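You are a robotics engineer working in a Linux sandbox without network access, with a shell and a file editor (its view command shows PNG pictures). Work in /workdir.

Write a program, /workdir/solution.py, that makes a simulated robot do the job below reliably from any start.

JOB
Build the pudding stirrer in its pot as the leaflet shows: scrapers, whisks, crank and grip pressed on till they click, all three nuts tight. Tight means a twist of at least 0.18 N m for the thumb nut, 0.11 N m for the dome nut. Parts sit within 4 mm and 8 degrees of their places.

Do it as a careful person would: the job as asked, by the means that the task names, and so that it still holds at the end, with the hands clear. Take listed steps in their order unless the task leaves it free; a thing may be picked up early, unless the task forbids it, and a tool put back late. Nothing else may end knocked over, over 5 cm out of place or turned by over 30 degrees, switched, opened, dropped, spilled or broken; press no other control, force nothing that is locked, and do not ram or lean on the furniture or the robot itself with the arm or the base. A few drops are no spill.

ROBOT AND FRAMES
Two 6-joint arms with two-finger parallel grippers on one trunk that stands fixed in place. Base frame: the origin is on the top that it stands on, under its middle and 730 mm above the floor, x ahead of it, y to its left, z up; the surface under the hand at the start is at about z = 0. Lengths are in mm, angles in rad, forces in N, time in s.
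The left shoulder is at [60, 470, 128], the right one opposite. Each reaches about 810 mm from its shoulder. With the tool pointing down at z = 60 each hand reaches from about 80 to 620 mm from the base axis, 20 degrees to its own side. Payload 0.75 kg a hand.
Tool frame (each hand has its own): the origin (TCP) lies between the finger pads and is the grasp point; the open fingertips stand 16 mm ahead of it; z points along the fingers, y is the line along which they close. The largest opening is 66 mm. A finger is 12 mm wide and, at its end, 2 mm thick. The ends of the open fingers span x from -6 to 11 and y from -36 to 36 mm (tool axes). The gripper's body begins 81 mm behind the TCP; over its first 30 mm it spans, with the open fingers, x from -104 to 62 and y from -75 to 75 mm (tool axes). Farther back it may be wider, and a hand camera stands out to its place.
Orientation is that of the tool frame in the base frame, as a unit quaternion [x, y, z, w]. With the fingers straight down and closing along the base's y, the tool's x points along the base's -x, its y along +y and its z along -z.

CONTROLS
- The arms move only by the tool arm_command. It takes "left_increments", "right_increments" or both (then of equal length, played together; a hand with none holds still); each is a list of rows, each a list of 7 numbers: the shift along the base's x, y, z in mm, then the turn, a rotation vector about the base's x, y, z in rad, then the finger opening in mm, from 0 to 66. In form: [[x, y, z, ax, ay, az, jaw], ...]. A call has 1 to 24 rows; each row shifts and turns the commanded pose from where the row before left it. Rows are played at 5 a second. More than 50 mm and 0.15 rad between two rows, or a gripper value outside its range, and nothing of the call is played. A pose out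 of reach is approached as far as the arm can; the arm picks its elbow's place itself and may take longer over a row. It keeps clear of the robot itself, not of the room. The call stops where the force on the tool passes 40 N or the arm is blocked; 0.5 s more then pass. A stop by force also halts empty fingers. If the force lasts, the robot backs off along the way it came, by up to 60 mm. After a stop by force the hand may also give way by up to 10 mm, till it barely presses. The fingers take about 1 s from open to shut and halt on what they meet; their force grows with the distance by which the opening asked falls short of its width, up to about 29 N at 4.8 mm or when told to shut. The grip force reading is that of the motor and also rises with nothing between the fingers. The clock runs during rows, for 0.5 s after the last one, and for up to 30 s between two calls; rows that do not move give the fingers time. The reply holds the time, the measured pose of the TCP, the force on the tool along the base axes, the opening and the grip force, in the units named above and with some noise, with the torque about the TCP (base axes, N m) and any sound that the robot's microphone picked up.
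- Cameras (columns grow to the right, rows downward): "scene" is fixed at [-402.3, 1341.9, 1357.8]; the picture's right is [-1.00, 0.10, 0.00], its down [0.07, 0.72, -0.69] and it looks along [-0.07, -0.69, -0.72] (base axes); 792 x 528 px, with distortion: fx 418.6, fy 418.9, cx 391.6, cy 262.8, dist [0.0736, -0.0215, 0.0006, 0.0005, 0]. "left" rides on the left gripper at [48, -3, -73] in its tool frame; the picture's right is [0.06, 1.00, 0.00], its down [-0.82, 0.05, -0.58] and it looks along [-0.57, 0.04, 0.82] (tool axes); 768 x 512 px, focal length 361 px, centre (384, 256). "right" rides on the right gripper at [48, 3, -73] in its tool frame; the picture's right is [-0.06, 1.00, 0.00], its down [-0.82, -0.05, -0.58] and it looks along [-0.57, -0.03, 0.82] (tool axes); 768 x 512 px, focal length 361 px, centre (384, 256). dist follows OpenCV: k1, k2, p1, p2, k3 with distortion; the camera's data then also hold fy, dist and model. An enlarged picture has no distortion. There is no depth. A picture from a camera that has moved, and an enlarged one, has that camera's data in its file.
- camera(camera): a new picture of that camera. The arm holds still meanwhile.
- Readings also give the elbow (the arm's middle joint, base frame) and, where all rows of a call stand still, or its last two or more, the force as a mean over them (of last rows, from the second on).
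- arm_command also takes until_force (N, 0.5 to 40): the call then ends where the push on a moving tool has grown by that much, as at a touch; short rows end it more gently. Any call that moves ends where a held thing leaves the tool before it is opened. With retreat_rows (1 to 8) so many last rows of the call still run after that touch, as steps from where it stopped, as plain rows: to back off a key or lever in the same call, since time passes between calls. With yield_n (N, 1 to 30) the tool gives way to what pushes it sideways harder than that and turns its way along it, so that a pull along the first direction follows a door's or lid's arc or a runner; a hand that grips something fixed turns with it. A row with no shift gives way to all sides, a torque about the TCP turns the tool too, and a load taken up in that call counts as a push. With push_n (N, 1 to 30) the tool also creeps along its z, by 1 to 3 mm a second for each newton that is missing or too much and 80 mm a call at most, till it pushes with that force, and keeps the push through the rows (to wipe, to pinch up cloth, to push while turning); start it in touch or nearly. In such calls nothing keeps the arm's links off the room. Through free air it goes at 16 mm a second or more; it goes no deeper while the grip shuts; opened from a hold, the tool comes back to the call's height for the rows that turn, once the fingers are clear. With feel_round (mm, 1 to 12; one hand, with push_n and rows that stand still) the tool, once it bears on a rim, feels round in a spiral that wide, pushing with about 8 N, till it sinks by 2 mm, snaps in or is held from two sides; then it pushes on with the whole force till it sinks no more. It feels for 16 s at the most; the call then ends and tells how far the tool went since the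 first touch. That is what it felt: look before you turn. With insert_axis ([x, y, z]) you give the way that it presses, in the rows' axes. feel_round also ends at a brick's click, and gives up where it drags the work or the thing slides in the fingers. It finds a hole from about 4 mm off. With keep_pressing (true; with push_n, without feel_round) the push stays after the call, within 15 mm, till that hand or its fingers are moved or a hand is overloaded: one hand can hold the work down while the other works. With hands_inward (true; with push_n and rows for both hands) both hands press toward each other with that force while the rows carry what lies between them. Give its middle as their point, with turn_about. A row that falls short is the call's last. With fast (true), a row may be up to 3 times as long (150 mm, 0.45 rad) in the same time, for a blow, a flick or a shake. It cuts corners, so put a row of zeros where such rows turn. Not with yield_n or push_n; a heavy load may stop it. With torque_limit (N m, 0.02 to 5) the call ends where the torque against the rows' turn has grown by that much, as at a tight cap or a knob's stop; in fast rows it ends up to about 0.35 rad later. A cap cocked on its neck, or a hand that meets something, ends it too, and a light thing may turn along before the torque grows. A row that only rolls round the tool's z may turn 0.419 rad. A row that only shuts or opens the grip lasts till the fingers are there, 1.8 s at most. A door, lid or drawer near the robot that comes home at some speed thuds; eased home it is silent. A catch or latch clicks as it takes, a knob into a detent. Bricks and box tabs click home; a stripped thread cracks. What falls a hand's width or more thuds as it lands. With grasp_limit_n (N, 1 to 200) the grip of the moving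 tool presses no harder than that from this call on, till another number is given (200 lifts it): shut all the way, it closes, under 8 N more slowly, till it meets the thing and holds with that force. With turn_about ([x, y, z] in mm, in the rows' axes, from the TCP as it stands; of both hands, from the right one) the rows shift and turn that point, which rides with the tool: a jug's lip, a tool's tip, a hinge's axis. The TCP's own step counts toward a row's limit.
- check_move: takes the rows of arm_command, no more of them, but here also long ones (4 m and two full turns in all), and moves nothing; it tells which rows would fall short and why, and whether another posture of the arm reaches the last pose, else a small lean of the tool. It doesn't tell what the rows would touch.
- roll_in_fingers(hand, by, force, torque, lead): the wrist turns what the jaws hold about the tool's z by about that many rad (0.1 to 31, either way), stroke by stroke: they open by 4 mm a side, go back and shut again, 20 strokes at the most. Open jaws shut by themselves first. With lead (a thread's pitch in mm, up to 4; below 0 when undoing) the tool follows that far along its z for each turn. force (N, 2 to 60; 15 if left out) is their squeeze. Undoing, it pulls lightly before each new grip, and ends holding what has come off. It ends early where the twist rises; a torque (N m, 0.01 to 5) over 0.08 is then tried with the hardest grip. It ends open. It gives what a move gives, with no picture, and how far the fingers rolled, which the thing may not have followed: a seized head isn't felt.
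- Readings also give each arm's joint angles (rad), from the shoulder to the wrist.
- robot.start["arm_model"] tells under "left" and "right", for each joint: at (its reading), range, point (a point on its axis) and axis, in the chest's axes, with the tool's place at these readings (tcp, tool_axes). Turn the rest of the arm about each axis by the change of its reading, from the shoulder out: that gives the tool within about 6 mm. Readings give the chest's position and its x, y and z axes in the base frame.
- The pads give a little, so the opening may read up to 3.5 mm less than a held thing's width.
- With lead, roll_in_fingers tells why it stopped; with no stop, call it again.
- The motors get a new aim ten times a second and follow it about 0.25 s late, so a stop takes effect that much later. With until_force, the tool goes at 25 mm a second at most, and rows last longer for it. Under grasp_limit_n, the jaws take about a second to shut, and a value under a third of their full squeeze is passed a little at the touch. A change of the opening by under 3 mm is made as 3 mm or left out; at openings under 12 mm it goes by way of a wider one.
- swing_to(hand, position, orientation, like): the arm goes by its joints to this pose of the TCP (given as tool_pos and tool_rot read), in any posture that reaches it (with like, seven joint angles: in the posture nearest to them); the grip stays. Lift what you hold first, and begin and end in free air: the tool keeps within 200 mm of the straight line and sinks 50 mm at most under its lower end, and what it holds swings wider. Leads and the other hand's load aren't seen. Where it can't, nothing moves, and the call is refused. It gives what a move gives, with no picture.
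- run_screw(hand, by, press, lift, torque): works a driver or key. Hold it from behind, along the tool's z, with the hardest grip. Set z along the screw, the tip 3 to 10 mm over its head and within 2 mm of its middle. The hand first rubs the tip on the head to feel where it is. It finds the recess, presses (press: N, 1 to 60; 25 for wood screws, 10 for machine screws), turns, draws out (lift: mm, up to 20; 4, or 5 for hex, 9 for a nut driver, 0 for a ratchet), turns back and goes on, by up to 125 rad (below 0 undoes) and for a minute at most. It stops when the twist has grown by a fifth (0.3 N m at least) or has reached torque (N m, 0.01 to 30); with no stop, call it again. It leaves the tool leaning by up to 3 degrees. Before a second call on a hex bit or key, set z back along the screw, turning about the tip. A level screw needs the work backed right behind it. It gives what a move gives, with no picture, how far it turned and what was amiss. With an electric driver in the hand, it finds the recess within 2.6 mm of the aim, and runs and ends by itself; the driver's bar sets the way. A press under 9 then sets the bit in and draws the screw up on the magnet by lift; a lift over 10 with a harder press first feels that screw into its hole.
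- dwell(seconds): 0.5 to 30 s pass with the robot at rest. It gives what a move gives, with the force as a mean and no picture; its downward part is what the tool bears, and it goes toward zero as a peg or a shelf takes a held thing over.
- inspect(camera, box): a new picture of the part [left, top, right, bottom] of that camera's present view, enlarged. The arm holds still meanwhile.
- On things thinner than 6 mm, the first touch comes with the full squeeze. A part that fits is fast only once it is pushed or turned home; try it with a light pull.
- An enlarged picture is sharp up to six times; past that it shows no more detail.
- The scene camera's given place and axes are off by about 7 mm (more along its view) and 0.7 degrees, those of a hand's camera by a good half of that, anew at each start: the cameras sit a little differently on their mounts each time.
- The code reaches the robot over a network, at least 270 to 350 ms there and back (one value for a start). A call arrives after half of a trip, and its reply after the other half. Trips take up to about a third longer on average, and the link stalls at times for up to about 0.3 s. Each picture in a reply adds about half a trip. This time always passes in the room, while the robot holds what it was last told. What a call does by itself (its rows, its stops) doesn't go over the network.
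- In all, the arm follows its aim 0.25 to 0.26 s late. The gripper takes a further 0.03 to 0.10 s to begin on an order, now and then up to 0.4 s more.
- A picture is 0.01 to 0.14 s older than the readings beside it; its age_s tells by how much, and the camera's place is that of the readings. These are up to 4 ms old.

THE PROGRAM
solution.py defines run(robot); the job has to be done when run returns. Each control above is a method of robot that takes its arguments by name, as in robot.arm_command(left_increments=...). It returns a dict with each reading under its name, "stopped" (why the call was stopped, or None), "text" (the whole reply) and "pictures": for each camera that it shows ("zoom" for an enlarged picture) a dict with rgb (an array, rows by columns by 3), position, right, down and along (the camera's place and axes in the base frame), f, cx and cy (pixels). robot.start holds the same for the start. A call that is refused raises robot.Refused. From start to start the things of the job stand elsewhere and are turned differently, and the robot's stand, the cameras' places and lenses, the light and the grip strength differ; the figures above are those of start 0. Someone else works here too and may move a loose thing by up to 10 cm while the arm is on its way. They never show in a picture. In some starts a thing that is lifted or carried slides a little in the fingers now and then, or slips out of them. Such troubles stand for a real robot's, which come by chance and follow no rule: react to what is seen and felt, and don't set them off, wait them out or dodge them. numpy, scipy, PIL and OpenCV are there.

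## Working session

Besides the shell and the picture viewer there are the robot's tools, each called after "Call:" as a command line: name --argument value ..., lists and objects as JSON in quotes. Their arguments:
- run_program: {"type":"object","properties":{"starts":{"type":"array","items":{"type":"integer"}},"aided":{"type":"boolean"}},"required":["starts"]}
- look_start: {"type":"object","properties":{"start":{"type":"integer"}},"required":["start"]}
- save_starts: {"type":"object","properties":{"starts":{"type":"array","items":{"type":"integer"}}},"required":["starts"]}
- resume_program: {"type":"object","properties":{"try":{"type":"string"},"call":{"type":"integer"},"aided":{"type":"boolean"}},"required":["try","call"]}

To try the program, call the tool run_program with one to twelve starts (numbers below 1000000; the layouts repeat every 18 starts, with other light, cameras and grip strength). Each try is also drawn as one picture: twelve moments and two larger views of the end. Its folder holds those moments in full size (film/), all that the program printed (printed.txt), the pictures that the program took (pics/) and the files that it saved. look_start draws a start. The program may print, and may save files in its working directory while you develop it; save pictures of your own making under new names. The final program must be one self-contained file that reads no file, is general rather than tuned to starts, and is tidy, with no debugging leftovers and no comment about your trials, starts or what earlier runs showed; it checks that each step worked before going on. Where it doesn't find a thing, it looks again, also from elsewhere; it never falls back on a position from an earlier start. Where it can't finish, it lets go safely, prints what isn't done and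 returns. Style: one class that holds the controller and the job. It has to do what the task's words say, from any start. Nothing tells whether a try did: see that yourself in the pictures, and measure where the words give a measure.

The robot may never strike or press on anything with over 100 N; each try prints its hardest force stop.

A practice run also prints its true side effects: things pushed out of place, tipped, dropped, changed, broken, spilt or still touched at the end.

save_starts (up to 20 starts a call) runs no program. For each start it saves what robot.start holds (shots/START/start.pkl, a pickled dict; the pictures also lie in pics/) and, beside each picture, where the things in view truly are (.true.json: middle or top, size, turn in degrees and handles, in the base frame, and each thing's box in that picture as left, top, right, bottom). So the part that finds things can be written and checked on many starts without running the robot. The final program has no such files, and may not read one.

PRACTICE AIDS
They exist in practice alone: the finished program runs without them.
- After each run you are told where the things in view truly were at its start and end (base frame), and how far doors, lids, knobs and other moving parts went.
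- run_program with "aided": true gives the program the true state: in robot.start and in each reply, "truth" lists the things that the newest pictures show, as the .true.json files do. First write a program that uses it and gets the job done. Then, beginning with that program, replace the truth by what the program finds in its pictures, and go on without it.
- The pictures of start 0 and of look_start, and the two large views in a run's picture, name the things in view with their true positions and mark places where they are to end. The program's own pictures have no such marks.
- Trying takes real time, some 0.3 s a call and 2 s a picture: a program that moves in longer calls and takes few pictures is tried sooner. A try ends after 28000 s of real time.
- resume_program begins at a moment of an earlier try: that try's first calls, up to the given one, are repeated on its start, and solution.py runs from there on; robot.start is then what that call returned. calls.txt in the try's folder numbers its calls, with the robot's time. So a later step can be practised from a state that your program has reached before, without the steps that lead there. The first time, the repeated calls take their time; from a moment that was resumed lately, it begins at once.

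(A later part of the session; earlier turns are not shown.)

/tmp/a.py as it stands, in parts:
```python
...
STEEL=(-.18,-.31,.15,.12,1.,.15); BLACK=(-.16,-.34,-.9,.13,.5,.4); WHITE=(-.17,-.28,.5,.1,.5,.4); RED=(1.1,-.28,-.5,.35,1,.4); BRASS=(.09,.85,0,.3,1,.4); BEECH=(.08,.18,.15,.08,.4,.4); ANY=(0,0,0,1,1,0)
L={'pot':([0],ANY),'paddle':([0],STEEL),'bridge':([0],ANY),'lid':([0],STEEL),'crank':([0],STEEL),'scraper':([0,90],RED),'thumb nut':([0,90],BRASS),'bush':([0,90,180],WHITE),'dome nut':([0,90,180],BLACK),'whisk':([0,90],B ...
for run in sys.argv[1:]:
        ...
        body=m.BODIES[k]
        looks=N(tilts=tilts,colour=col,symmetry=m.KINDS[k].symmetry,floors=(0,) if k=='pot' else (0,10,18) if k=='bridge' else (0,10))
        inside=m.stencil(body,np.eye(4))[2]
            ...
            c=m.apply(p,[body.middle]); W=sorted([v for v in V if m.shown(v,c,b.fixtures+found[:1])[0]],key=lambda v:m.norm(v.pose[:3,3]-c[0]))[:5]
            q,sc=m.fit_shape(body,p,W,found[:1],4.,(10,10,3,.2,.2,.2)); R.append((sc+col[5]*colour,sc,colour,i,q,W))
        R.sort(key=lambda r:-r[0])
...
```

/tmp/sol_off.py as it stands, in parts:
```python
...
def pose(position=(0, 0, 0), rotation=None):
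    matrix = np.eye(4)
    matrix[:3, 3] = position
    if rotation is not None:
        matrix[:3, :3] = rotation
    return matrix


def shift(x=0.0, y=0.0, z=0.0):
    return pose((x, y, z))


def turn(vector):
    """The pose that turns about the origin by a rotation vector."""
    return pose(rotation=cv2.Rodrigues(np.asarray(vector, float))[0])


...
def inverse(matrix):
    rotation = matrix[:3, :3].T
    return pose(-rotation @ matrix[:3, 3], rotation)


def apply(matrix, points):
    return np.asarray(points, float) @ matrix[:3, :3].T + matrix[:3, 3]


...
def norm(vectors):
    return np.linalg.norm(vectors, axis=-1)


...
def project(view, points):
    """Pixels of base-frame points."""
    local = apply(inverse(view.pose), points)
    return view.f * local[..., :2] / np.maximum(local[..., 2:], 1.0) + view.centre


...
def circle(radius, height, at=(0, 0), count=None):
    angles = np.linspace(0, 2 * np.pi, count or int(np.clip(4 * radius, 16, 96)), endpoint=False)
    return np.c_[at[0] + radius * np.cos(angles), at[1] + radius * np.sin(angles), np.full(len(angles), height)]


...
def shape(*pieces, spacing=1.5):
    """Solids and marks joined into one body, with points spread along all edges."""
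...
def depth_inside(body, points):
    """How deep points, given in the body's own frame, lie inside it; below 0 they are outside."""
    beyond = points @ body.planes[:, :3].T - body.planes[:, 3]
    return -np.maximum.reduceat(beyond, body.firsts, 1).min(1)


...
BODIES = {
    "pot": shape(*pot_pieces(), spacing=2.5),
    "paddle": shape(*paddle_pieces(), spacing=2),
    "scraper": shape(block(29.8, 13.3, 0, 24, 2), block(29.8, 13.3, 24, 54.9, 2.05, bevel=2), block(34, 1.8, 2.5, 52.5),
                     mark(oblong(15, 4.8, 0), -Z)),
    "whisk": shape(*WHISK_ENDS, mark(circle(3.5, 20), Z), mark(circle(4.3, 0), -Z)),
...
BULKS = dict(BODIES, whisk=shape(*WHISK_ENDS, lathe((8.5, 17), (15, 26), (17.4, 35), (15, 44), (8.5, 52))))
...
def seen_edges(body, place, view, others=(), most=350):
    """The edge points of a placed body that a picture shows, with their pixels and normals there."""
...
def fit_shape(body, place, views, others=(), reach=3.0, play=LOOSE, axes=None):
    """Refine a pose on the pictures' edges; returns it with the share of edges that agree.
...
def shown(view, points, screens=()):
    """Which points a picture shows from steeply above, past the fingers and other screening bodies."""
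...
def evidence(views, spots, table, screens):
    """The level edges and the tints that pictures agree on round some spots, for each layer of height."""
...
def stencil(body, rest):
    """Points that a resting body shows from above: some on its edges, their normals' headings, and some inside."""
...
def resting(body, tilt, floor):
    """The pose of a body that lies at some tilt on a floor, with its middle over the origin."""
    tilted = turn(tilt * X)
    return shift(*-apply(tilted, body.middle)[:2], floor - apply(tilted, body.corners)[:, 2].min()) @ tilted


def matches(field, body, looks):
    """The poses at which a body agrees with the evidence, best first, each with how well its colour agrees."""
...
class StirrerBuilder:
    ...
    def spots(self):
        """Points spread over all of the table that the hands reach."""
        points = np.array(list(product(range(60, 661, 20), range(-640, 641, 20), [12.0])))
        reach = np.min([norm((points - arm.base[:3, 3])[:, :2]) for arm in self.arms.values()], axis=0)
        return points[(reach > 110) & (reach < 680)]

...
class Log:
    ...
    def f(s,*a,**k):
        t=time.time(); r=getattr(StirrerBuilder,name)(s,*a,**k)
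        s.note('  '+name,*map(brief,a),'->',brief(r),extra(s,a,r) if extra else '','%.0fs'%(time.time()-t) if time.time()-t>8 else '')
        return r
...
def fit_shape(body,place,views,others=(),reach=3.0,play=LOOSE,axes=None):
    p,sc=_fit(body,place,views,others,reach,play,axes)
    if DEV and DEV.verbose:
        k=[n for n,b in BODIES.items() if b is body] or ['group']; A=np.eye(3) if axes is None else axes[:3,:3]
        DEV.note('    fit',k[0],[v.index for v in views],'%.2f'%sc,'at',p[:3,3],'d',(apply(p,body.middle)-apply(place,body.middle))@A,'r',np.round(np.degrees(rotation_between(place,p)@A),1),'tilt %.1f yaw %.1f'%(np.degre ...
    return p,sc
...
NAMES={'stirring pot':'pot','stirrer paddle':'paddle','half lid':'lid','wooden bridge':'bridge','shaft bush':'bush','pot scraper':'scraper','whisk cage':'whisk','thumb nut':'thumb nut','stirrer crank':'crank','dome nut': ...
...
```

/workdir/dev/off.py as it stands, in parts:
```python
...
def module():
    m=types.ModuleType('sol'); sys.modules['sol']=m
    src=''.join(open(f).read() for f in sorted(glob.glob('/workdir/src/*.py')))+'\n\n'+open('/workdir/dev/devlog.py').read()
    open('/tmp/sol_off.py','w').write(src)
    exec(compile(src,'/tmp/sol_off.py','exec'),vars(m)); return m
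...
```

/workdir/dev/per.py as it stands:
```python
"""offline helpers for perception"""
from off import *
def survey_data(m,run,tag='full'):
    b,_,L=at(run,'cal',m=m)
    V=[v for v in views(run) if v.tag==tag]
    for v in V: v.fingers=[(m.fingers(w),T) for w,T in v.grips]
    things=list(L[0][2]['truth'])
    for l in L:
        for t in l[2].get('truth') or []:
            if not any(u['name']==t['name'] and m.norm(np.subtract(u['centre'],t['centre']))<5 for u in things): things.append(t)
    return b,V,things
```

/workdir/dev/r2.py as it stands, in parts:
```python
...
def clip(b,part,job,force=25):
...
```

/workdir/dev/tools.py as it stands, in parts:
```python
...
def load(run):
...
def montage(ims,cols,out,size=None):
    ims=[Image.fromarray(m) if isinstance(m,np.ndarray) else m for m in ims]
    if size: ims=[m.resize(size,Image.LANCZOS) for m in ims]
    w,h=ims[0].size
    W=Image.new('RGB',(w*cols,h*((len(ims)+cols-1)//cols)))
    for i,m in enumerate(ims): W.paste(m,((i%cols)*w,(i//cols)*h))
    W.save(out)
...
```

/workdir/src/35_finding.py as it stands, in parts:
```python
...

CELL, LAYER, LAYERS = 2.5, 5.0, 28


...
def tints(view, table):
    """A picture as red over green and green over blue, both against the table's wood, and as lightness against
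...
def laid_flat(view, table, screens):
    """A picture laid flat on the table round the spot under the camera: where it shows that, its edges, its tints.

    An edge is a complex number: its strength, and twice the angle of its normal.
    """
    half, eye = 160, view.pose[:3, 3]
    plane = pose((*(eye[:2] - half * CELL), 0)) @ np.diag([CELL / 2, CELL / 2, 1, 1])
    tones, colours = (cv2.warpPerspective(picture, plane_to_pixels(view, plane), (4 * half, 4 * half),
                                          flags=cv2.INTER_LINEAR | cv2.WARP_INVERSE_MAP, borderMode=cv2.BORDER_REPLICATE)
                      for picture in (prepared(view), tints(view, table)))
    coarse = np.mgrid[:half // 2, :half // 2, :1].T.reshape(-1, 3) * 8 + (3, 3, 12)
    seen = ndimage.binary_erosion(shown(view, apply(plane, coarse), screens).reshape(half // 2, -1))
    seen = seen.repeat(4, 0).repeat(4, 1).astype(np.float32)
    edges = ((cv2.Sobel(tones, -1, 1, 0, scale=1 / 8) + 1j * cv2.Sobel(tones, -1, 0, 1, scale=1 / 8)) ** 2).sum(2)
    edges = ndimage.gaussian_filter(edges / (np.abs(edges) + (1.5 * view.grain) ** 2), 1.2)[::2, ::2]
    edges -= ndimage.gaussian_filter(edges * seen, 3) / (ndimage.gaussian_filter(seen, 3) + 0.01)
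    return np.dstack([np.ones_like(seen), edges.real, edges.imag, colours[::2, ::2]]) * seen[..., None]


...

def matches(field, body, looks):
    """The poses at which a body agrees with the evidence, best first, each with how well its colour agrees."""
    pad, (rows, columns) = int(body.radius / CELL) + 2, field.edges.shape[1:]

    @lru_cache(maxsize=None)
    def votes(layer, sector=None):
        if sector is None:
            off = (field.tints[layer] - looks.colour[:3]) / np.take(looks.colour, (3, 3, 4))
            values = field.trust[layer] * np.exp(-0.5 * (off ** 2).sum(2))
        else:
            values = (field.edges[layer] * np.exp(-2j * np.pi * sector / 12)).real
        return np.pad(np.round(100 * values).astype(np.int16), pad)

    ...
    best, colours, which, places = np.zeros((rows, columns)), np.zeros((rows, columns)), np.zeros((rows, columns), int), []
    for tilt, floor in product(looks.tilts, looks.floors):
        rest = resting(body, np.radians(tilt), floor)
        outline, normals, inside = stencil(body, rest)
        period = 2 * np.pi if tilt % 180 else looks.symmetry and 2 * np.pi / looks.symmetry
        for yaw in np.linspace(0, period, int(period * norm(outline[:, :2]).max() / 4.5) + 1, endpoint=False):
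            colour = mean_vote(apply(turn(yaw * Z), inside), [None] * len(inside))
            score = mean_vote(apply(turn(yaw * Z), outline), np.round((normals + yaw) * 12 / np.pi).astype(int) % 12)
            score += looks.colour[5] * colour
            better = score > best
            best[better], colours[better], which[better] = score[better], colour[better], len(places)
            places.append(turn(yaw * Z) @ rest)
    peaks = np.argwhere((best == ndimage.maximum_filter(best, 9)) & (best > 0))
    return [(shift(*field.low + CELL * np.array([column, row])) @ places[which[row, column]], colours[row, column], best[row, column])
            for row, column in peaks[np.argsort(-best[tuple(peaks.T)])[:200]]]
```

View /workdir/pics/f.png

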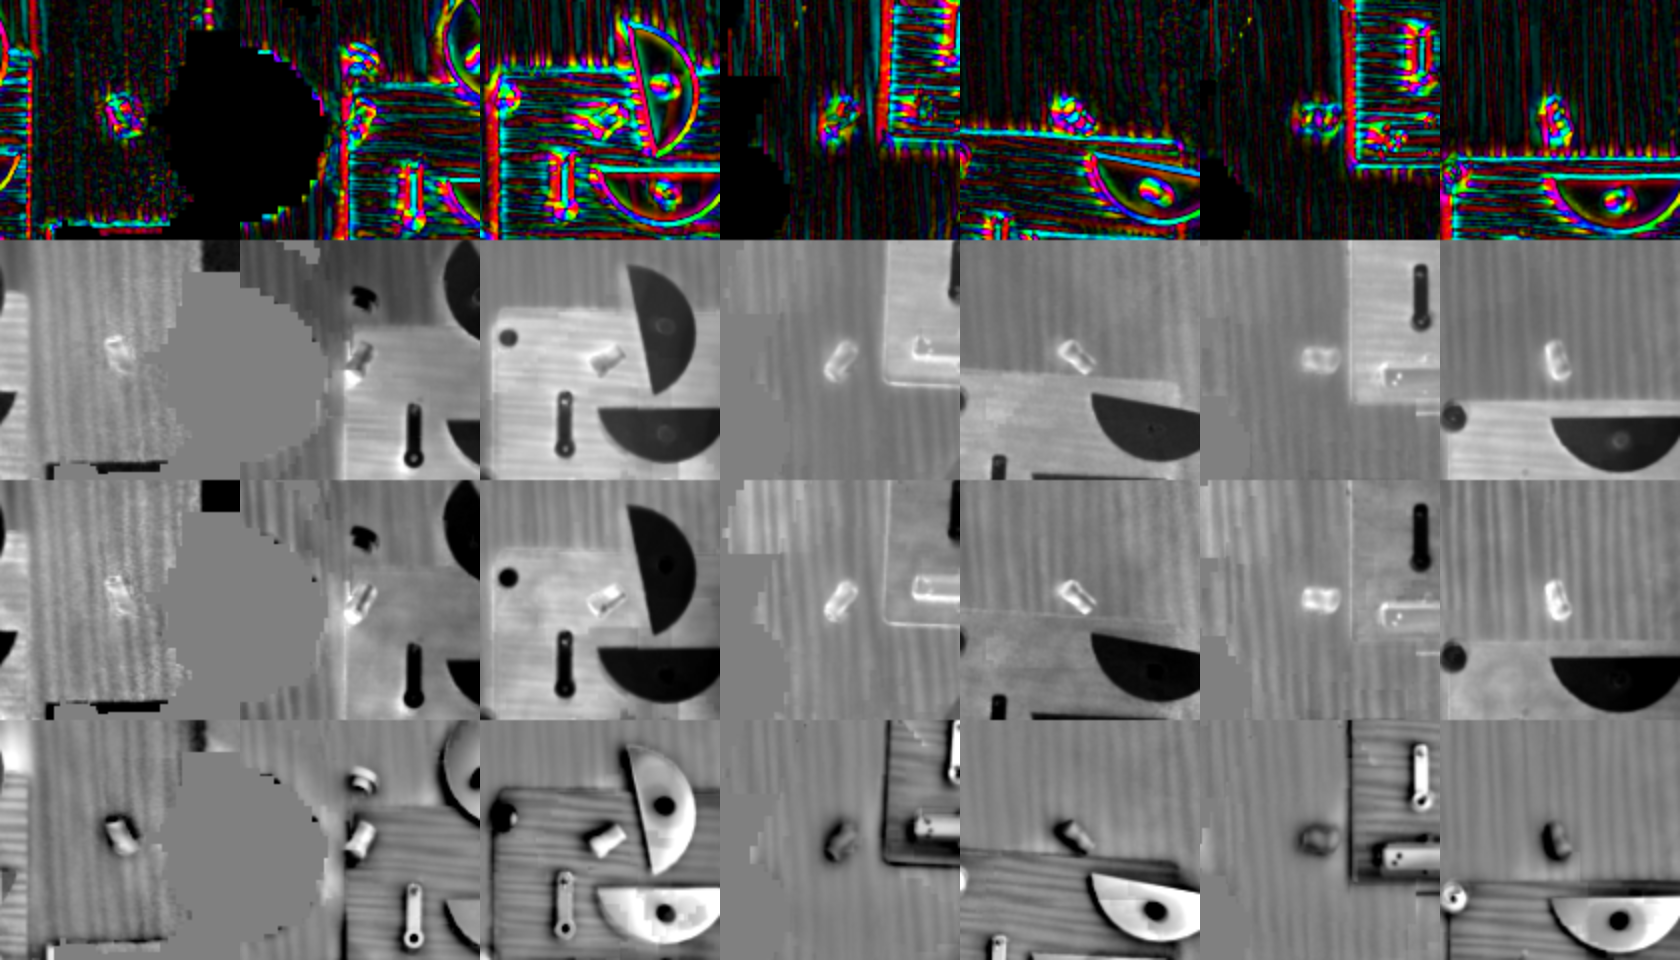

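```bash
cd /workdir && python3 - <<'E'
s=open('src/35_finding.py').read()
s=s.replace("""            off = (field.tints[layer] - looks.colour[:3]) / np.take(looks.colour, (3, 3, 4))
            values = field.trust[layer] * np.exp(-0.5 * (off ** 2).sum(2))
""","""            values = field.trust[layer] * np.exp(-0.5 * (((field.tints[layer] - looks.tint[0]) / looks.tint[1]) ** 2).sum(2))
            values -= cv2.blur(values, (31, 31))
""").replace("score += looks.colour[5] * colour","score += 0.6 * colour")
open('src/35_finding.py','w').write(s)
s=open('/tmp/a.py').read()
import re
s=re.sub(r"STEEL=.*\n","STEEL=((-.18,-.31,.3),(.12,.14,.8)); BLACK=((-.16,-.34,-1),(.13,.16,.55)); WHITE=((-.17,-.28,.6),(.1,.12,.55)); RED=((1.1,-.28,-.5),(.4,.3,1)); BRASS=((.09,.9,0),(.25,.3,1)); BEECH=((.1,.27,.1),(.2,.11,1)); ANY=((0,0,0),(9,9,9))\n",s)
s=s.replace("colour=col,","tint=col,").replace("col[5]*colour",".6*colour").replace("'paddle':([0],STEEL)","'paddle':([0],ANY)").replace("'lid':([0],STEEL)","'lid':([0],ANY)")
open('/tmp/a.py','w').write(s)
E
(ls -d runs/036*; ls -d runs/035*) | xargs -n10 -P2 python3 /tmp/a.py | sort
```

```text
19 20s paddl 70|29 bridg 77|58 lid 75,72|60 crank 96|54 scrap 118,100|45 thumb 118,103|61 bush 110|77 dome  119|100 whisk 101,99|78 grip 61|65
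27 21s paddl !|38 bridg 75|56 lid 84,81|48 crank 111|71 scrap 102,96|58 thumb 123,112|61 bush 108|74 dome  112|77 whisk 89,79|63 grip 90|63
28 19s paddl 60|32 bridg 82|65 lid 87,86|32 crank 110|79 scrap 109,105|44 thumb 120,118|68 bush 121|87 dome  103|78 whisk 106,(6)102|77 grip 91|64
29 21s paddl 62|36 bridg 83|67 lid 85,84|50 crank 116|70 scrap 106,101|51 thumb 113,102|61 bush 95|75 dome  107|80 whisk 85,81|67 grip 50|50
30 19s paddl 75|32 bridg 67|56 lid 80,79|43 crank 105|70 scrap 103,95|59 thumb 121,107|63 bush 103|86 dome  96|89 whisk 100,97|63 grip 92|67
31 20s paddl 73|38 bridg 85|69 lid 83,81|48 crank 107|68 scrap 113,111|64 thumb 116,85|64 bush 123|87 dome  113|93 whisk 90,(4)89|75 grip !|57
32 19s paddl 69|31 bridg 79|66 lid 88,82|44 crank 108|75 scrap 101,94|63 thumb 122,120|61 bush 112|83 dome  113|87 whisk 105,99|90 grip !|62
33 18s paddl 65|32 bridg 78|62 lid 86,78|60 crank 107|57 scrap 115,101|79 thumb 116,102|63 bush 114|85 dome  102|88 whisk 102,(7)93|73 grip 64|61
34 14s paddl 66|35 bridg 79|57 lid 80,76|42 crank 110|79 scrap 99,93|47 thumb 128,121|63 bush 103|76 dome  125|85 whisk 103,(4)102|76 grip 78|58
35 13s paddl 68|37 bridg 83|57 lid 87,85|51 crank 111|71 scrap 96,93|55 thumb 119,113|65 bush 113|73 dome  113|77 whisk 94,90|68 grip 80|53
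t0 18s paddl 70|33 bridg 78|66 lid 88,81|42 crank 99|64 scrap 105,98|76 thumb 121,117|78 bush 97|78 dome  111|82 whisk 96,(12)62|66 grip 96|76
t1 17s paddl 67|36 bridg 78|55 lid 81,72|55 crank 104|65 scrap 112,94|78 thumb 110,108|68 bush 104|72 dome  112|87 whisk 88,87|65 grip !|60
t2 18s paddl 57|35 bridg 85|74 lid 82,80|45 crank 110|66 scrap 98,98|51 thumb 104,103|78 bush 101|82 dome  117|80 whisk 106,95|73 grip !|66
t3 18s paddl 59|32 bridg 83|59 lid 83,76|39 crank 94|59 scrap 100,99|58 thumb 118,112|74 bush 105|64 dome  74|70 whisk 91,88|62 grip 80|55
t4 15s paddl 55|30 bridg 71|55 lid 85,78|44 crank 87|85 scrap 108,89|91 thumb 104,97|72 bush !|90 dome  107|91 whisk 104,100|75 grip 61|49
t5 15s paddl 74|30 bridg 81|45 lid 80,80|46 crank 102|58 scrap 92,76|64 thumb 97!|74 bush 110|77 dome  99|82 whisk 97,83|75 grip !|66
t6 17s paddl 57|33 bridg 76|53 lid 78,75|50 crank 94|53 scrap 95,92|45 thumb 114,112|63 bush 95|84 dome  93|95 whisk 98,92|69 grip !|67
t7 17s paddl 68|35 bridg 78|66 lid 85,84|46 crank 108|62 scrap 98,97|58 thumb 110!|55 bush 102|75 dome  122|76 whisk 103,94|74 grip 67|55
t8 17s paddl 51|36 bridg 77|69 lid 79,78|58 crank 94|64 scrap 85,84|53 thumb 105,98|76 bush 100|81 dome  98|78 whisk 78,(12)51|58 grip 57|55
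```

```bash
cd /workdir && cat > /tmp/b.py <<'E'
import sys,time; sys.path.insert(0,'/workdir/dev')
from per import *
m=module(); rows=[]; N=m.SimpleNamespace; TR=pickle.load(open('dev/truefits.pkl','rb')); body=m.BODIES['grip']; ims=[]
for run in sys.argv[1:]:
    b,V,things=survey_data(m,run); S=b.spots(); p=[t[1] for t in TR[run] if t[0]=='grip'][0]; c=m.apply(p,body.middle)
    F=m.evidence(V,np.array([[c[0]-60,c[1]-60,0],[c[0]+60,c[1]+60,0]]),S,b.fixtures)
    print(run,'true',c,p[:3,2])
    for q,col,s in m.matches(F,body,N(tilts=[0,86],tint=((.1,.27,.1),(.2,.11,1)),symmetry=0,floors=(0,10)))[:2]:
        W=sorted([v for v in V if m.shown(v,c[None],b.fixtures)[0]],key=lambda v:m.norm(v.pose[:3,3]-c))[:5]
        r,sc=m.fit_shape(body,q,W,[],4.,(10,10,3,.2,.2,.2))
        print('   ',m.apply(q,body.middle)-c,q[:3,2],'col %.2f edge %.2f'%(col,s-.6*col),'->',m.apply(r,body.middle)-c,'%.2f'%sc)
    for v in (W+W)[:4]:
        u0=m.project(v,c); im=cv2.resize(cv2.getRectSubPix(v.rgb,(80,80),tuple(u0)),(240,240),interpolation=cv2.INTER_CUBIC)
        for u in (m.seen_edges(body,p,v).pixels[::2]-u0)*3+119.5: cv2.circle(im,tuple(np.round(u).astype(int)),0,(0,255,0))
        ims.append(im)
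print(m.stencil(body,m.resting(body,np.radians(86),0))[0].round().tolist())
montage(ims,8,'pics/f.png')
E
python3 /tmp/b.py runs/036_start{19,29,31,32}
```

```text
runs/036_start19 true [ 631.69 -241.93   13.44] [0.4  0.91 0.07]
    [-2.5   5.   -0.81] [ 0.   -1.    0.07] col 0.43 edge 0.06 -> [-1.7   6.96 -3.91] 0.35
    [-17.5  -12.5    8.46] [0. 0. 1.] col 0.38 edge 0.05 -> [-16.46 -13.93   9.91] 0.36
runs/036_start29 true [ 215.73 -482.93   22.7 ] [-0.45  0.89  0.08]
    [-15.    17.5  -10.06] [-0.96  0.27  0.07] col 0.32 edge 0.12 -> [-15.77  15.23  -6.46] 0.27
    [-12.5  42.5   9.2] [0. 0. 1.] col 0.27 edge 0.08 -> [-10.06  41.25   4.86] 0.32
runs/036_start31 true [ 353.24 -270.77   21.07] [-0.7   0.7   0.14]
    [ 70.   -42.5    0.83] [0. 0. 1.] col -0.03 edge 0.37 -> [ 82.74 -43.09  -8.02] 0.50
    [32.5  27.5  10.83] [0. 0. 1.] col 0.31 edge 0.07 -> [34.58 29.18 11.29] 0.26
runs/036_start32 true [144.87 -98.01   9.98] [ 0.59 -0.8   0.08]
    [-2.5  -7.5  11.92] [0. 0. 1.] col 0.50 edge 0.06 -> [  0.37 -10.27  11.76] 0.27
    [ 82.5  -17.5    2.65] [ 0.99 -0.09  0.07] col 0.14 edge 0.08 -> [ 79.99 -13.58  -1.06] 0.41
[[-1.0, -22.0, 8.0], [-2.0, -11.0, 27.0], [-1.0, -5.0, 24.0], [-1.0, -5.0, 24.0], [-6.0, -22.0, 13.0], [-8.0, -18.0, 23.0], [-10.0, -20.0, 13.0], [-3.0, -5.0, 24.0], [-11.0, -19.0, 13.0], [-7.0, -11.0, 25.0], [-4.0, -5.0, 23.0], [-10.0, -11.0, 23.0], [-5.0, -5.0, 23.0], [-5.0, -5.0, 23.0], [-13.0, -10.0, 13.0], [-7.0, -5.0, 21.0], [-9.0, -5.0, 20.0], [-10.0, -5.0, 18.0], [-11.0, -3.0, 13.0], [-11.0, -0.0, 13.0], [-11.0, 5.0, 12.0], [-11.0, 9.0, 12.0], [-11.0, 12.0, 12.0], [-11.0, 17.0, 11.0], [-11.0, 21.0, 11.0], [-8.0, 22.0, 19.0], [-4.0, 23.0, 21.0], [-1.0, 23.0, 22.0], [4.0, 23.0, 21.0], [8.0, 22.0, 19.0], [11.0, 21.0, 11.0], [11.0, 17.0, 11.0],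 [11.0, 14.0, 12.0], [11.0, 9.0, 12.0], [11.0, 5.0, 12.0], [11.0, 1.0, 13.0], [11.0, -3.0, 13.0], [10.0, -5.0, 17.0], [9.0, -5.0, 20.0], [8.0, -5.0, 21.0], [13.0, -10.0, 13.0], [13.0, -11.0, 17.0], [5.0, -5.0, 23.0], [13.0, -14.0, 14.0], [13.0, -15.0, 14.0], [7.0, -11.0, 25.0], [11.0, -19.0, 19.0], [3.0, -5.0, 24.0], [10.0, -20.0, 13.0], [5.0, -11.0, 26.0], [6.0, -22.0, 13.0], [1.0, -5.0, 24.0], [4.0, -22.0, 10.0], [2.0, -11.0, 27.0], [1.0, -18.0, 26.0], [0.0, -11.0, 27.0]]
```

View /workdir/pics/f.png

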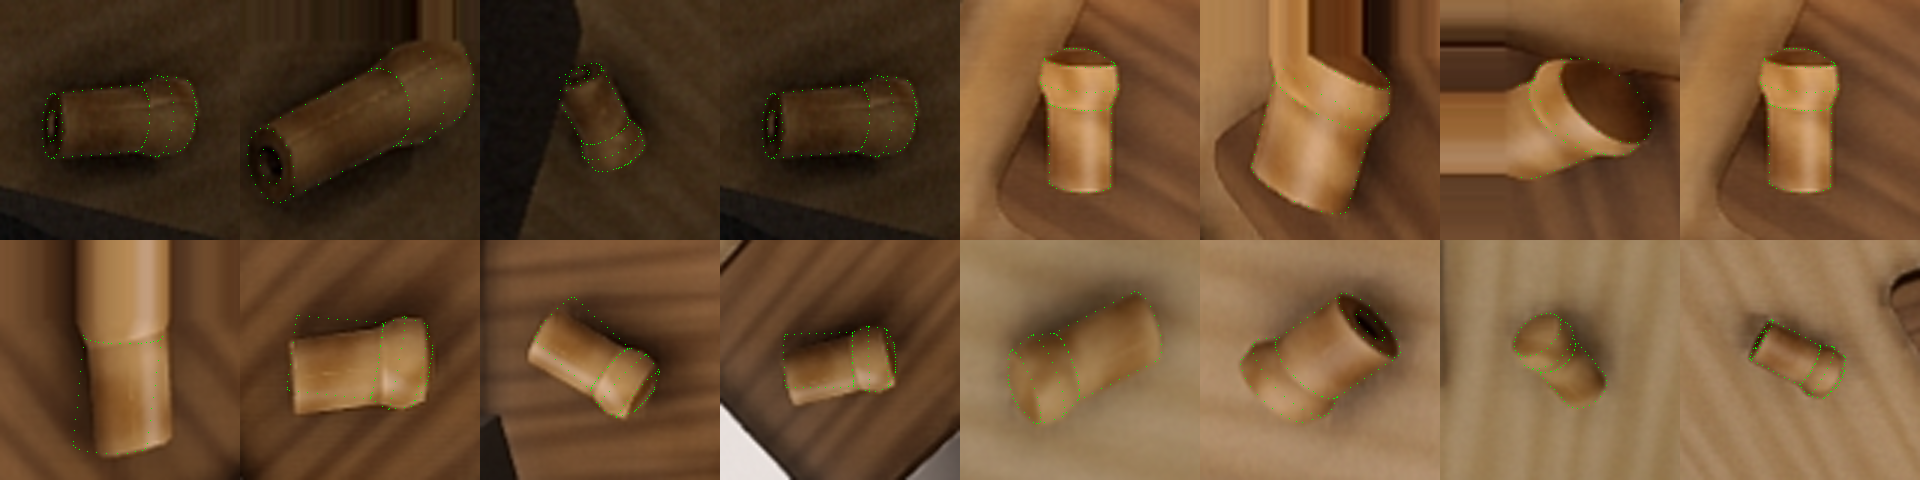

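```bash
cd /workdir && cat > /tmp/b.py <<'E'
import sys,time; sys.path.insert(0,'/workdir/dev')
from per import *
m=module(); rows=[]; N=m.SimpleNamespace; TR=pickle.load(open('dev/truefits.pkl','rb')); body=m.BODIES['grip']; ims=[]
for run in sys.argv[1:]:
    b,V,things=survey_data(m,run); S=b.spots(); p=[t[1] for t in TR[run] if t[0]=='grip'][0]; c=m.apply(p,body.middle)
    F=m.evidence(V,np.array([[c[0]-60,c[1]-60,0],[c[0]+60,c[1]+60,0]]),S,b.fixtures)
    i=np.round((c[:2]-F.low)/2.5).astype(int); l=int(round(c[2]/5))
    print(run,[F.tints[k,i[1]-2:i[1]+3,i[0]-2:i[0]+3].mean((0,1)) for k in (l-2,l,l+2)],F.trust[l,i[1],i[0]])
    o,n,ins=m.stencil(body,m.resting(body,np.radians(86),0))
print(ins.round().tolist())
E
python3 /tmp/b.py runs/036_start{19,29,31,32}
```

```text
runs/036_start19 [array([0.14, 0.21, 0.17], dtype=float32), array([0.12, 0.18, 0.22], dtype=float32), array([0.1 , 0.14, 0.22], dtype=float32)] 0.90909094
runs/036_start29 [array([-0.03,  0.06,  0.45], dtype=float32), array([-0.06,  0.02,  0.5 ], dtype=float32), array([-0.04,  0.06,  0.36], dtype=float32)] 0.86956525
runs/036_start31 [array([0.16, 0.24, 0.04], dtype=float32), array([0.11, 0.21, 0.32], dtype=float32), array([0.06, 0.15, 0.51], dtype=float32)] 0.91549295
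runs/036_start32 [array([ 0.11,  0.21, -0.23], dtype=float32), array([ 0.09,  0.18, -0.17], dtype=float32), array([ 0.07,  0.16, -0.11], dtype=float32)] 0.90909094
[[3.0, -1.0, 19.0], [5.0, 16.0, 9.0], [6.0, 8.0, 13.0], [-4.0, 8.0, 14.0], [3.0, 4.0, 8.0], [-0.0, -12.0, 14.0], [-2.0, -9.0, 20.0], [1.0, -19.0, 12.0], [2.0, 11.0, 5.0], [-6.0, -2.0, 15.0], [9.0, -15.0, 11.0], [4.0, -9.0, 7.0], [-5.0, -16.0, 8.0], [5.0, 15.0, 17.0], [4.0, 15.0, 12.0], [5.0, -10.0, 8.0], [-1.0, -13.0, 14.0], [6.0, -13.0, 21.0], [-4.0, -2.0, 11.0], [5.0, -12.0, 8.0], [-2.0, 17.0, 14.0], [6.0, -14.0, 15.0], [5.0, 14.0, 7.0], [5.0, 7.0, 8.0]]
```

```bash
cd /workdir && cat > /tmp/b.py <<'E'
import sys,time; sys.path.insert(0,'/workdir/dev')
from per import *
m=module(); rows=[]; N=m.SimpleNamespace; TR=pickle.load(open('dev/truefits.pkl','rb')); body=m.BODIES['grip']; ims=[]
for run in sys.argv[1:]:
    b,V,things=survey_data(m,run); S=b.spots(); p=[t[1] for t in TR[run] if t[0]=='grip'][0]; c=m.apply(p,body.middle)
    F=m.evidence(V,np.array([[c[0]-60,c[1]-60,0],[c[0]+60,c[1]+60,0]]),S,b.fixtures); l=int(round(c[2]/5))
    lk=np.exp(-.5*(((F.tints[l]-(.1,.27,.1))/(.2,.11,1))**2).sum(2))
    e=F.edges[l]; hsv=np.dstack([(np.angle(e)%(2*np.pi))*90/np.pi,np.full(e.shape,255),np.clip(abs(e)*900,0,255)]).astype(np.uint8)
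    ims+=[cv2.resize(x,(400,400),interpolation=cv2.INTER_NEAREST) for x in (np.repeat((lk*255).astype(np.uint8)[...,None],3,2),cv2.cvtColor(hsv,cv2.COLOR_HSV2RGB))]
    for q,col,s in m.matches(F,body,N(tilts=[86],tint=((.1,.27,.1),(.2,.11,1)),symmetry=0,floors=(0,10)))[:3]:
        print('   ',m.apply(q,body.middle)-c,q[:3,2],'col %.2f edge %.2f'%(col,s-.6*col))
montage(ims,4,'pics/f.png')
E
python3 /tmp/b.py runs/036_start{19,29,31,32}
```

```text
    [-2.5   5.   -0.81] [ 0.   -1.    0.07] col 0.43 edge 0.06
    [-10.   -17.5   -0.81] [-0.53 -0.85  0.07] col 0.24 edge 0.12
    [ 65.   -52.5   -0.81] [-0.18  0.98  0.07] col 0.12 edge 0.01
    [-15.    17.5  -10.06] [-0.96  0.27  0.07] col 0.32 edge 0.12
    [-12.5   47.5  -10.06] [0.   1.   0.07] col 0.28 edge 0.03
    [-12.5   75.   -10.06] [0.   1.   0.07] col 0.23 edge 0.03
    [-20.    87.5   -8.44] [ 0.99 -0.09  0.07] col 0.26 edge 0.09
    [ 25.   -15.    -8.44] [-0.89  0.44  0.07] col 0.21 edge 0.12
    [0.   0.   1.56] [-0.89  0.44  0.07] col 0.18 edge 0.12
    [-2.5  -2.5  12.65] [ 0.53 -0.85  0.07] col 0.51 edge 0.05
    [ 82.5  -17.5    2.65] [ 0.99 -0.09  0.07] col 0.14 edge 0.08
    [85.    2.5   2.65] [ 0.67 -0.74  0.07] col 0.20 edge 0.04
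```

View /workdir/pics/f.png

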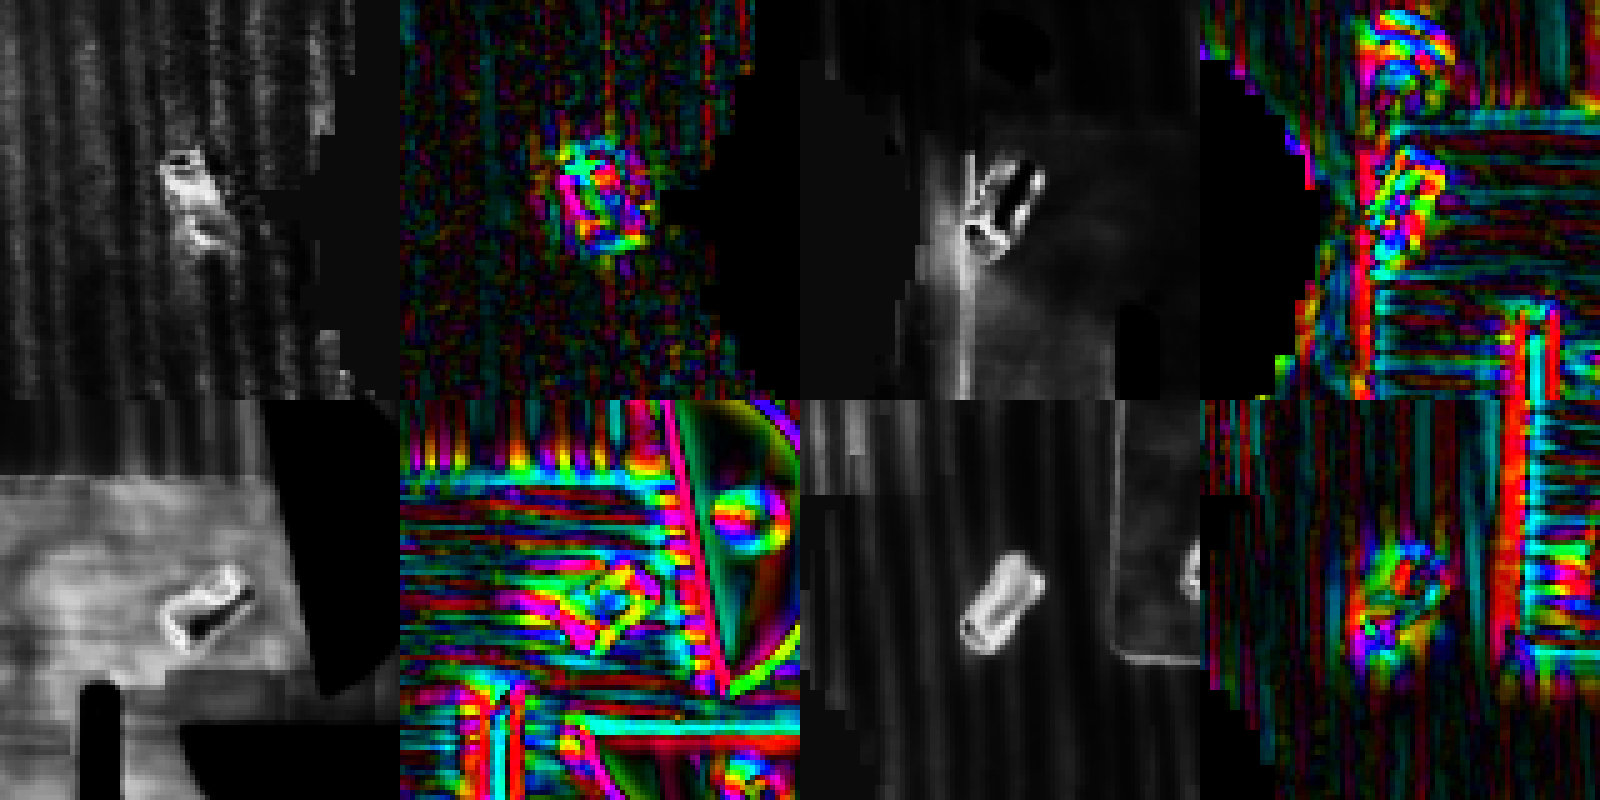

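```bash
cd /workdir && python3 - <<'E'
s=open('src/35_finding.py').read()
i=s.index('def matches(')
s=s[:i]+'''def colour_votes(tints, tint):
    """Where a layer of tints has some colour more than its surroundings; with none given, where it differs from them."""
    if tint is None:
        around = ndimage.median_filter(tints[::4, ::4], (7, 7, 1))
        off = (tints - cv2.resize(around, tints.shape[1::-1])) / (0.12, 0.08, 0.3)
        return 1 - np.exp(-0.5 * (off ** 2).sum(2))
    values = np.exp(-0.5 * (((tints - tint[0]) / tint[1]) ** 2).sum(2))
    return values - cv2.blur(values, (31, 31))


def matches(field, body, looks):
    """For the spots that agree best with a body, best first: how well their colour does, and some poses to try."""
    pad, (rows, columns) = int(body.radius / CELL) + 2, field.edges.shape[1:]

    @lru_cache(maxsize=None)
    def votes(layer, sector):
        values = (colour_votes(field.tints[layer], looks.tint) * field.trust[layer] if sector is None
                  else (field.edges[layer] * np.exp(-2j * np.pi * sector / 12)).real)
        return np.pad(np.round(100 * values).astype(np.int16), pad)

    def mean_vote(points, sectors):
        total = np.zeros((rows, columns), np.int16)
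        for (x, y, z), sector in zip(np.round(points / (CELL, CELL, LAYER)).astype(int), sectors):
            total += votes(min(z, LAYERS - 1), sector)[pad + y:pad + y + rows, pad + x:pad + x + columns]
        return total / np.float32(100 * len(points))

    places, colours, scores = [], [], []
    for tilt, floor in product(looks.tilts, looks.floors):
        rest = resting(body, np.radians(tilt), floor)
        outline, normals, inside = stencil(body, rest)
        period = 2 * np.pi if tilt % 180 else looks.symmetry and 2 * np.pi / looks.symmetry
        for yaw in np.linspace(0, period, int(period * norm(outline[:, :2]).max() / 4.5) + 1, endpoint=False):
            places.append(turn(yaw * Z) @ rest)
            colours.append(looks.weight * mean_vote(apply(turn(yaw * Z), inside), [None] * len(inside)))
            scores.append(colours[-1] + mean_vote(apply(turn(yaw * Z), outline),
                                                  np.round((normals + yaw) * 12 / np.pi).astype(int) % 12))
    scores = np.array(scores)
    best = scores.max(0)
    peaks = np.argwhere((best == ndimage.maximum_filter(best, 11)) & (best > 0))
    for peak in peaks[np.argsort(-best[tuple(peaks.T)])[:100]]:
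        top, left = np.maximum(peak - 4, 0)
        near, guesses = scores[:, top:top + 9, left:left + 9], []
        for k in np.argsort(-near.max((1, 2))):
            row, column = np.add(np.unravel_index(near[k].argmax(), near[k].shape), (top, left))
            place = shift(*field.low + CELL * np.array([column, row])) @ places[k]
            if len(guesses) < 8 and all(np.abs(place - other)[:3, :3].max() > 0.3 for other, _ in guesses):
                guesses.append((place, colours[k][row, column]))
        yield guesses


'''
s=s.replace("edges -= ndimage.gaussian_filter(edges * seen, 3) / (ndimage.gaussian_filter(seen, 3) + 0.01)","edges -= ndimage.gaussian_filter(edges * seen, DOG) / (ndimage.gaussian_filter(seen, DOG) + 0.01)")
s=s.replace("CELL, LAYER, LAYERS = 2.5, 5.0, 28","CELL, LAYER, LAYERS = 2.5, 5.0, 28\nDOG = 3")
open('src/35_finding.py','w').write(s)
E
cat > /tmp/b.py <<'E'
import sys,time; sys.path.insert(0,'/workdir/dev')
from per import *
from itertools import islice
m=module(); N=m.SimpleNamespace; TR=pickle.load(open('dev/truefits.pkl','rb')); m.DOG=float(sys.argv[1])
BLACK=((-.16,-.34,-1),(.13,.16,.55))
for run in sorted(TR,reverse=True):
    b,V,things=survey_data(m,run); S=b.spots(); pot=[(m.BODIES['pot'],t[1]) for t in TR[run] if t[0]=='pot']
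    F=m.evidence(V,S,S,b.fixtures+pot); out=[]
    for k,tilts,tint,w in (('grip',[0,86],None,.4),('whisk',[0,90],BLACK,.6)):
        body=m.BODIES[k]; inside=m.stencil(body,np.eye(4))[2]; found=[(m.BULKS[t[0]],t[1]) for t in TR[run] if t[0] not in (k,'grip')]
        T=[t for t in things if m.NAMES.get(t['name'])==k]; R=[]
        for i,G in enumerate(islice((G for G in m.matches(F,body,N(tilts=tilts,tint=tint,weight=w,symmetry=0,floors=(0,10))) if all((m.depth_inside(o,m.apply(m.inverse(p)@G[0][0],inside))>-4).mean()<.2 for o,p in found)),12)):
            c=m.apply(G[0][0],[body.middle]); W=sorted([v for v in V if m.shown(v,c,b.fixtures+pot)[0]],key=lambda v:m.norm(v.pose[:3,3]-c[0]))[:4]
            fits=[(*m.fit_shape(body,p,W,[],4.,(10,10,3,.2,.2,.2)),col) for p,col in G]; j=max(range(len(G)),key=lambda j:fits[j][1]+fits[j][2]); q,sc,col=fits[j]
            R.append((sc+col,sc,i,j,any(m.norm((m.apply(q,body.middle)-t['centre'])[:2])<10 for t in T),m.apply(q,body.middle)))
        R.sort(key=lambda r:-r[0]); f=[r for r in R if not r[4]][0]
        out.append('%s %s | %.0f/%.0f @%d,%d'%(k,' '.join('(%d,%d)%.0f/%.0f'%(r[2],r[3],100*r[0],100*r[1]) for r in [r for r in R if r[4]][:len(T)]),100*f[0],100*f[1],*f[5][:2]))
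    print(run[-2:],'  '.join(out),flush=True)
E
(timeout 560 python3 /tmp/b.py 3 > /tmp/o3 & timeout 560 python3 /tmp/b.py 7 > /tmp/o7; wait); cat /tmp/o3; echo; cat /tmp/o7
```

```text
35 grip (3,0)80/46 | 79/44 @169,256  whisk (0,0)94/63 (1,0)90/56 | 68/41 @257,586
34 grip (6,5)80/52 | 83/52 @543,307  whisk (2,0)104/70 (3,0)102/69 | 76/49 @235,442
33 grip  | 89/56 @321,551  whisk (1,0)102/68 (7,0)93/64 | 73/49 @273,579
32 grip (5,6)79/49 | 77/45 @545,302  whisk (1,0)105/67 (2,0)99/64 | 90/51 @294,414
31 grip (1,0)106/75 | 98/64 @160,284  whisk (0,0)90/58 | 84/54 @275,544
30 grip (3,0)95/67 | 81/46 @319,222  whisk (2,0)100/70 (0,0)97/61 | 65/37 @340,322
29 grip (2,0)77/46 | 83/51 @209,-469  whisk (0,0)85/53 (3,0)81/61 | 67/41 @267,162
28 grip (1,1)96/59 | 72/38 @167,160  whisk (0,0)106/66 (6,0)102/69 | 77/44 @154,408
27 grip (0,0)107/73 | 80/44 @203,425  whisk (0,0)89/56 (1,0)79/52 | 63/38 @229,439
19 grip (5,3)88/61 | 71/39 @405,-316  whisk (0,0)101/67 (1,0)99/65 | 78/41 @336,535
t8 grip (8,4)88/65 | 87/59 @192,-496  whisk (2,1)82/52 (6,7)61/45 | 74/46 @191,-476
t7 grip (6,2)87/55 | 80/46 @162,246  whisk (0,0)103/75 (1,0)94/71 | 68/53 @237,551
t6 grip  | 65/33 @184,-327  whisk (0,0)98/64 (1,0)92/59 | 73/49 @252,309
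t5 grip  | 89/58 @327,-554  whisk (0,0)97/71 (4,3)68/54 | 83/55 @274,374
t4 grip (7,2)64/32 | 102/71 @145,214  whisk (0,0)104/67 (2,0)100/69 | 75/49 @300,510
t3 grip  | 77/50 @426,-477  whisk (1,0)91/67 (6,4)88/71 | 66/51 @281,-296
t2 grip  | 75/45 @245,-510  whisk (0,0)106/73 (1,0)95/63 | 73/47 @193,95
t1 grip  | 66/39 @552,-94  whisk (2,0)87/61 | 88/61 @335,560
t0 grip (1,0)99/65 | 86/51 @364,-320  whisk (0,0)96/66 (11,3)81/54 | 66/42 @348,418

35 grip (3,0)79/46 | 79/44 @169,256  whisk (0,0)94/63 (2,0)90/56 | 68/41 @257,586
34 grip (4,0)71/43 | 82/53 @545,310  whisk (3,0)104/70 (4,0)102/69 | 76/49 @235,442
33 grip  | 90/58 @319,563  whisk (1,0)102/68 (9,0)93/64 | 73/49 @273,579
32 grip (5,1)72/38 | 79/45 @547,308  whisk (2,0)105/67 (1,0)99/64 | 90/51 @294,414
31 grip (2,1)102/71 | 98/64 @160,284  whisk (2,0)90/58 (5,4)79/58 | 84/54 @275,544
30 grip (2,0)95/67 | 72/37 @181,194  whisk (3,0)100/70 (0,0)97/61 | 65/37 @340,322
29 grip (3,1)112/81 | 83/51 @209,-469  whisk (4,0)85/53 (2,0)81/61 | 64/40 @267,162
28 grip (1,1)96/59 | 75/39 @165,161  whisk (0,0)106/66 (7,0)102/69 | 75/42 @154,407
27 grip (0,0)107/73 | 79/49 @261,-255  whisk (0,0)89/56 (1,0)79/52 | 63/36 @351,319
19 grip (7,4)88/61 | 86/51 @332,551  whisk (0,0)101/67 (3,0)99/65 | 78/42 @336,538
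t8 grip (8,6)89/63 | 86/55 @193,-498  whisk (4,1)82/52 (10,7)61/45 | 74/52 @198,-499
t7 grip (5,3)87/55 | 77/43 @320,342  whisk (0,0)103/75 (1,0)94/71 | 87/69 @248,552
t6 grip  | 67/37 @234,-295  whisk (0,0)98/64 (4,0)87/57 | 73/49 @252,309
t5 grip  | 89/58 @327,-554  whisk (0,0)97/71 | 83/55 @274,374
t4 grip (7,7)63/33 | 102/71 @145,214  whisk (1,0)104/67 (7,0)100/69 | 75/49 @300,510
t3 grip (0,2)81/55 | 81/56 @180,185  whisk (6,0)91/64 (5,0)91/67 | 66/51 @281,-296
t2 grip  | 72/46 @224,-515  whisk (0,0)106/73 (2,0)95/63 | 73/47 @193,95
t1 grip  | 66/42 @537,-575  whisk (5,0)87/61 (1,7)68/50 | 88/61 @335,560
t0 grip (1,0)99/65 | 86/51 @364,-320  whisk (0,0)96/66 | 66/42 @348,418
```

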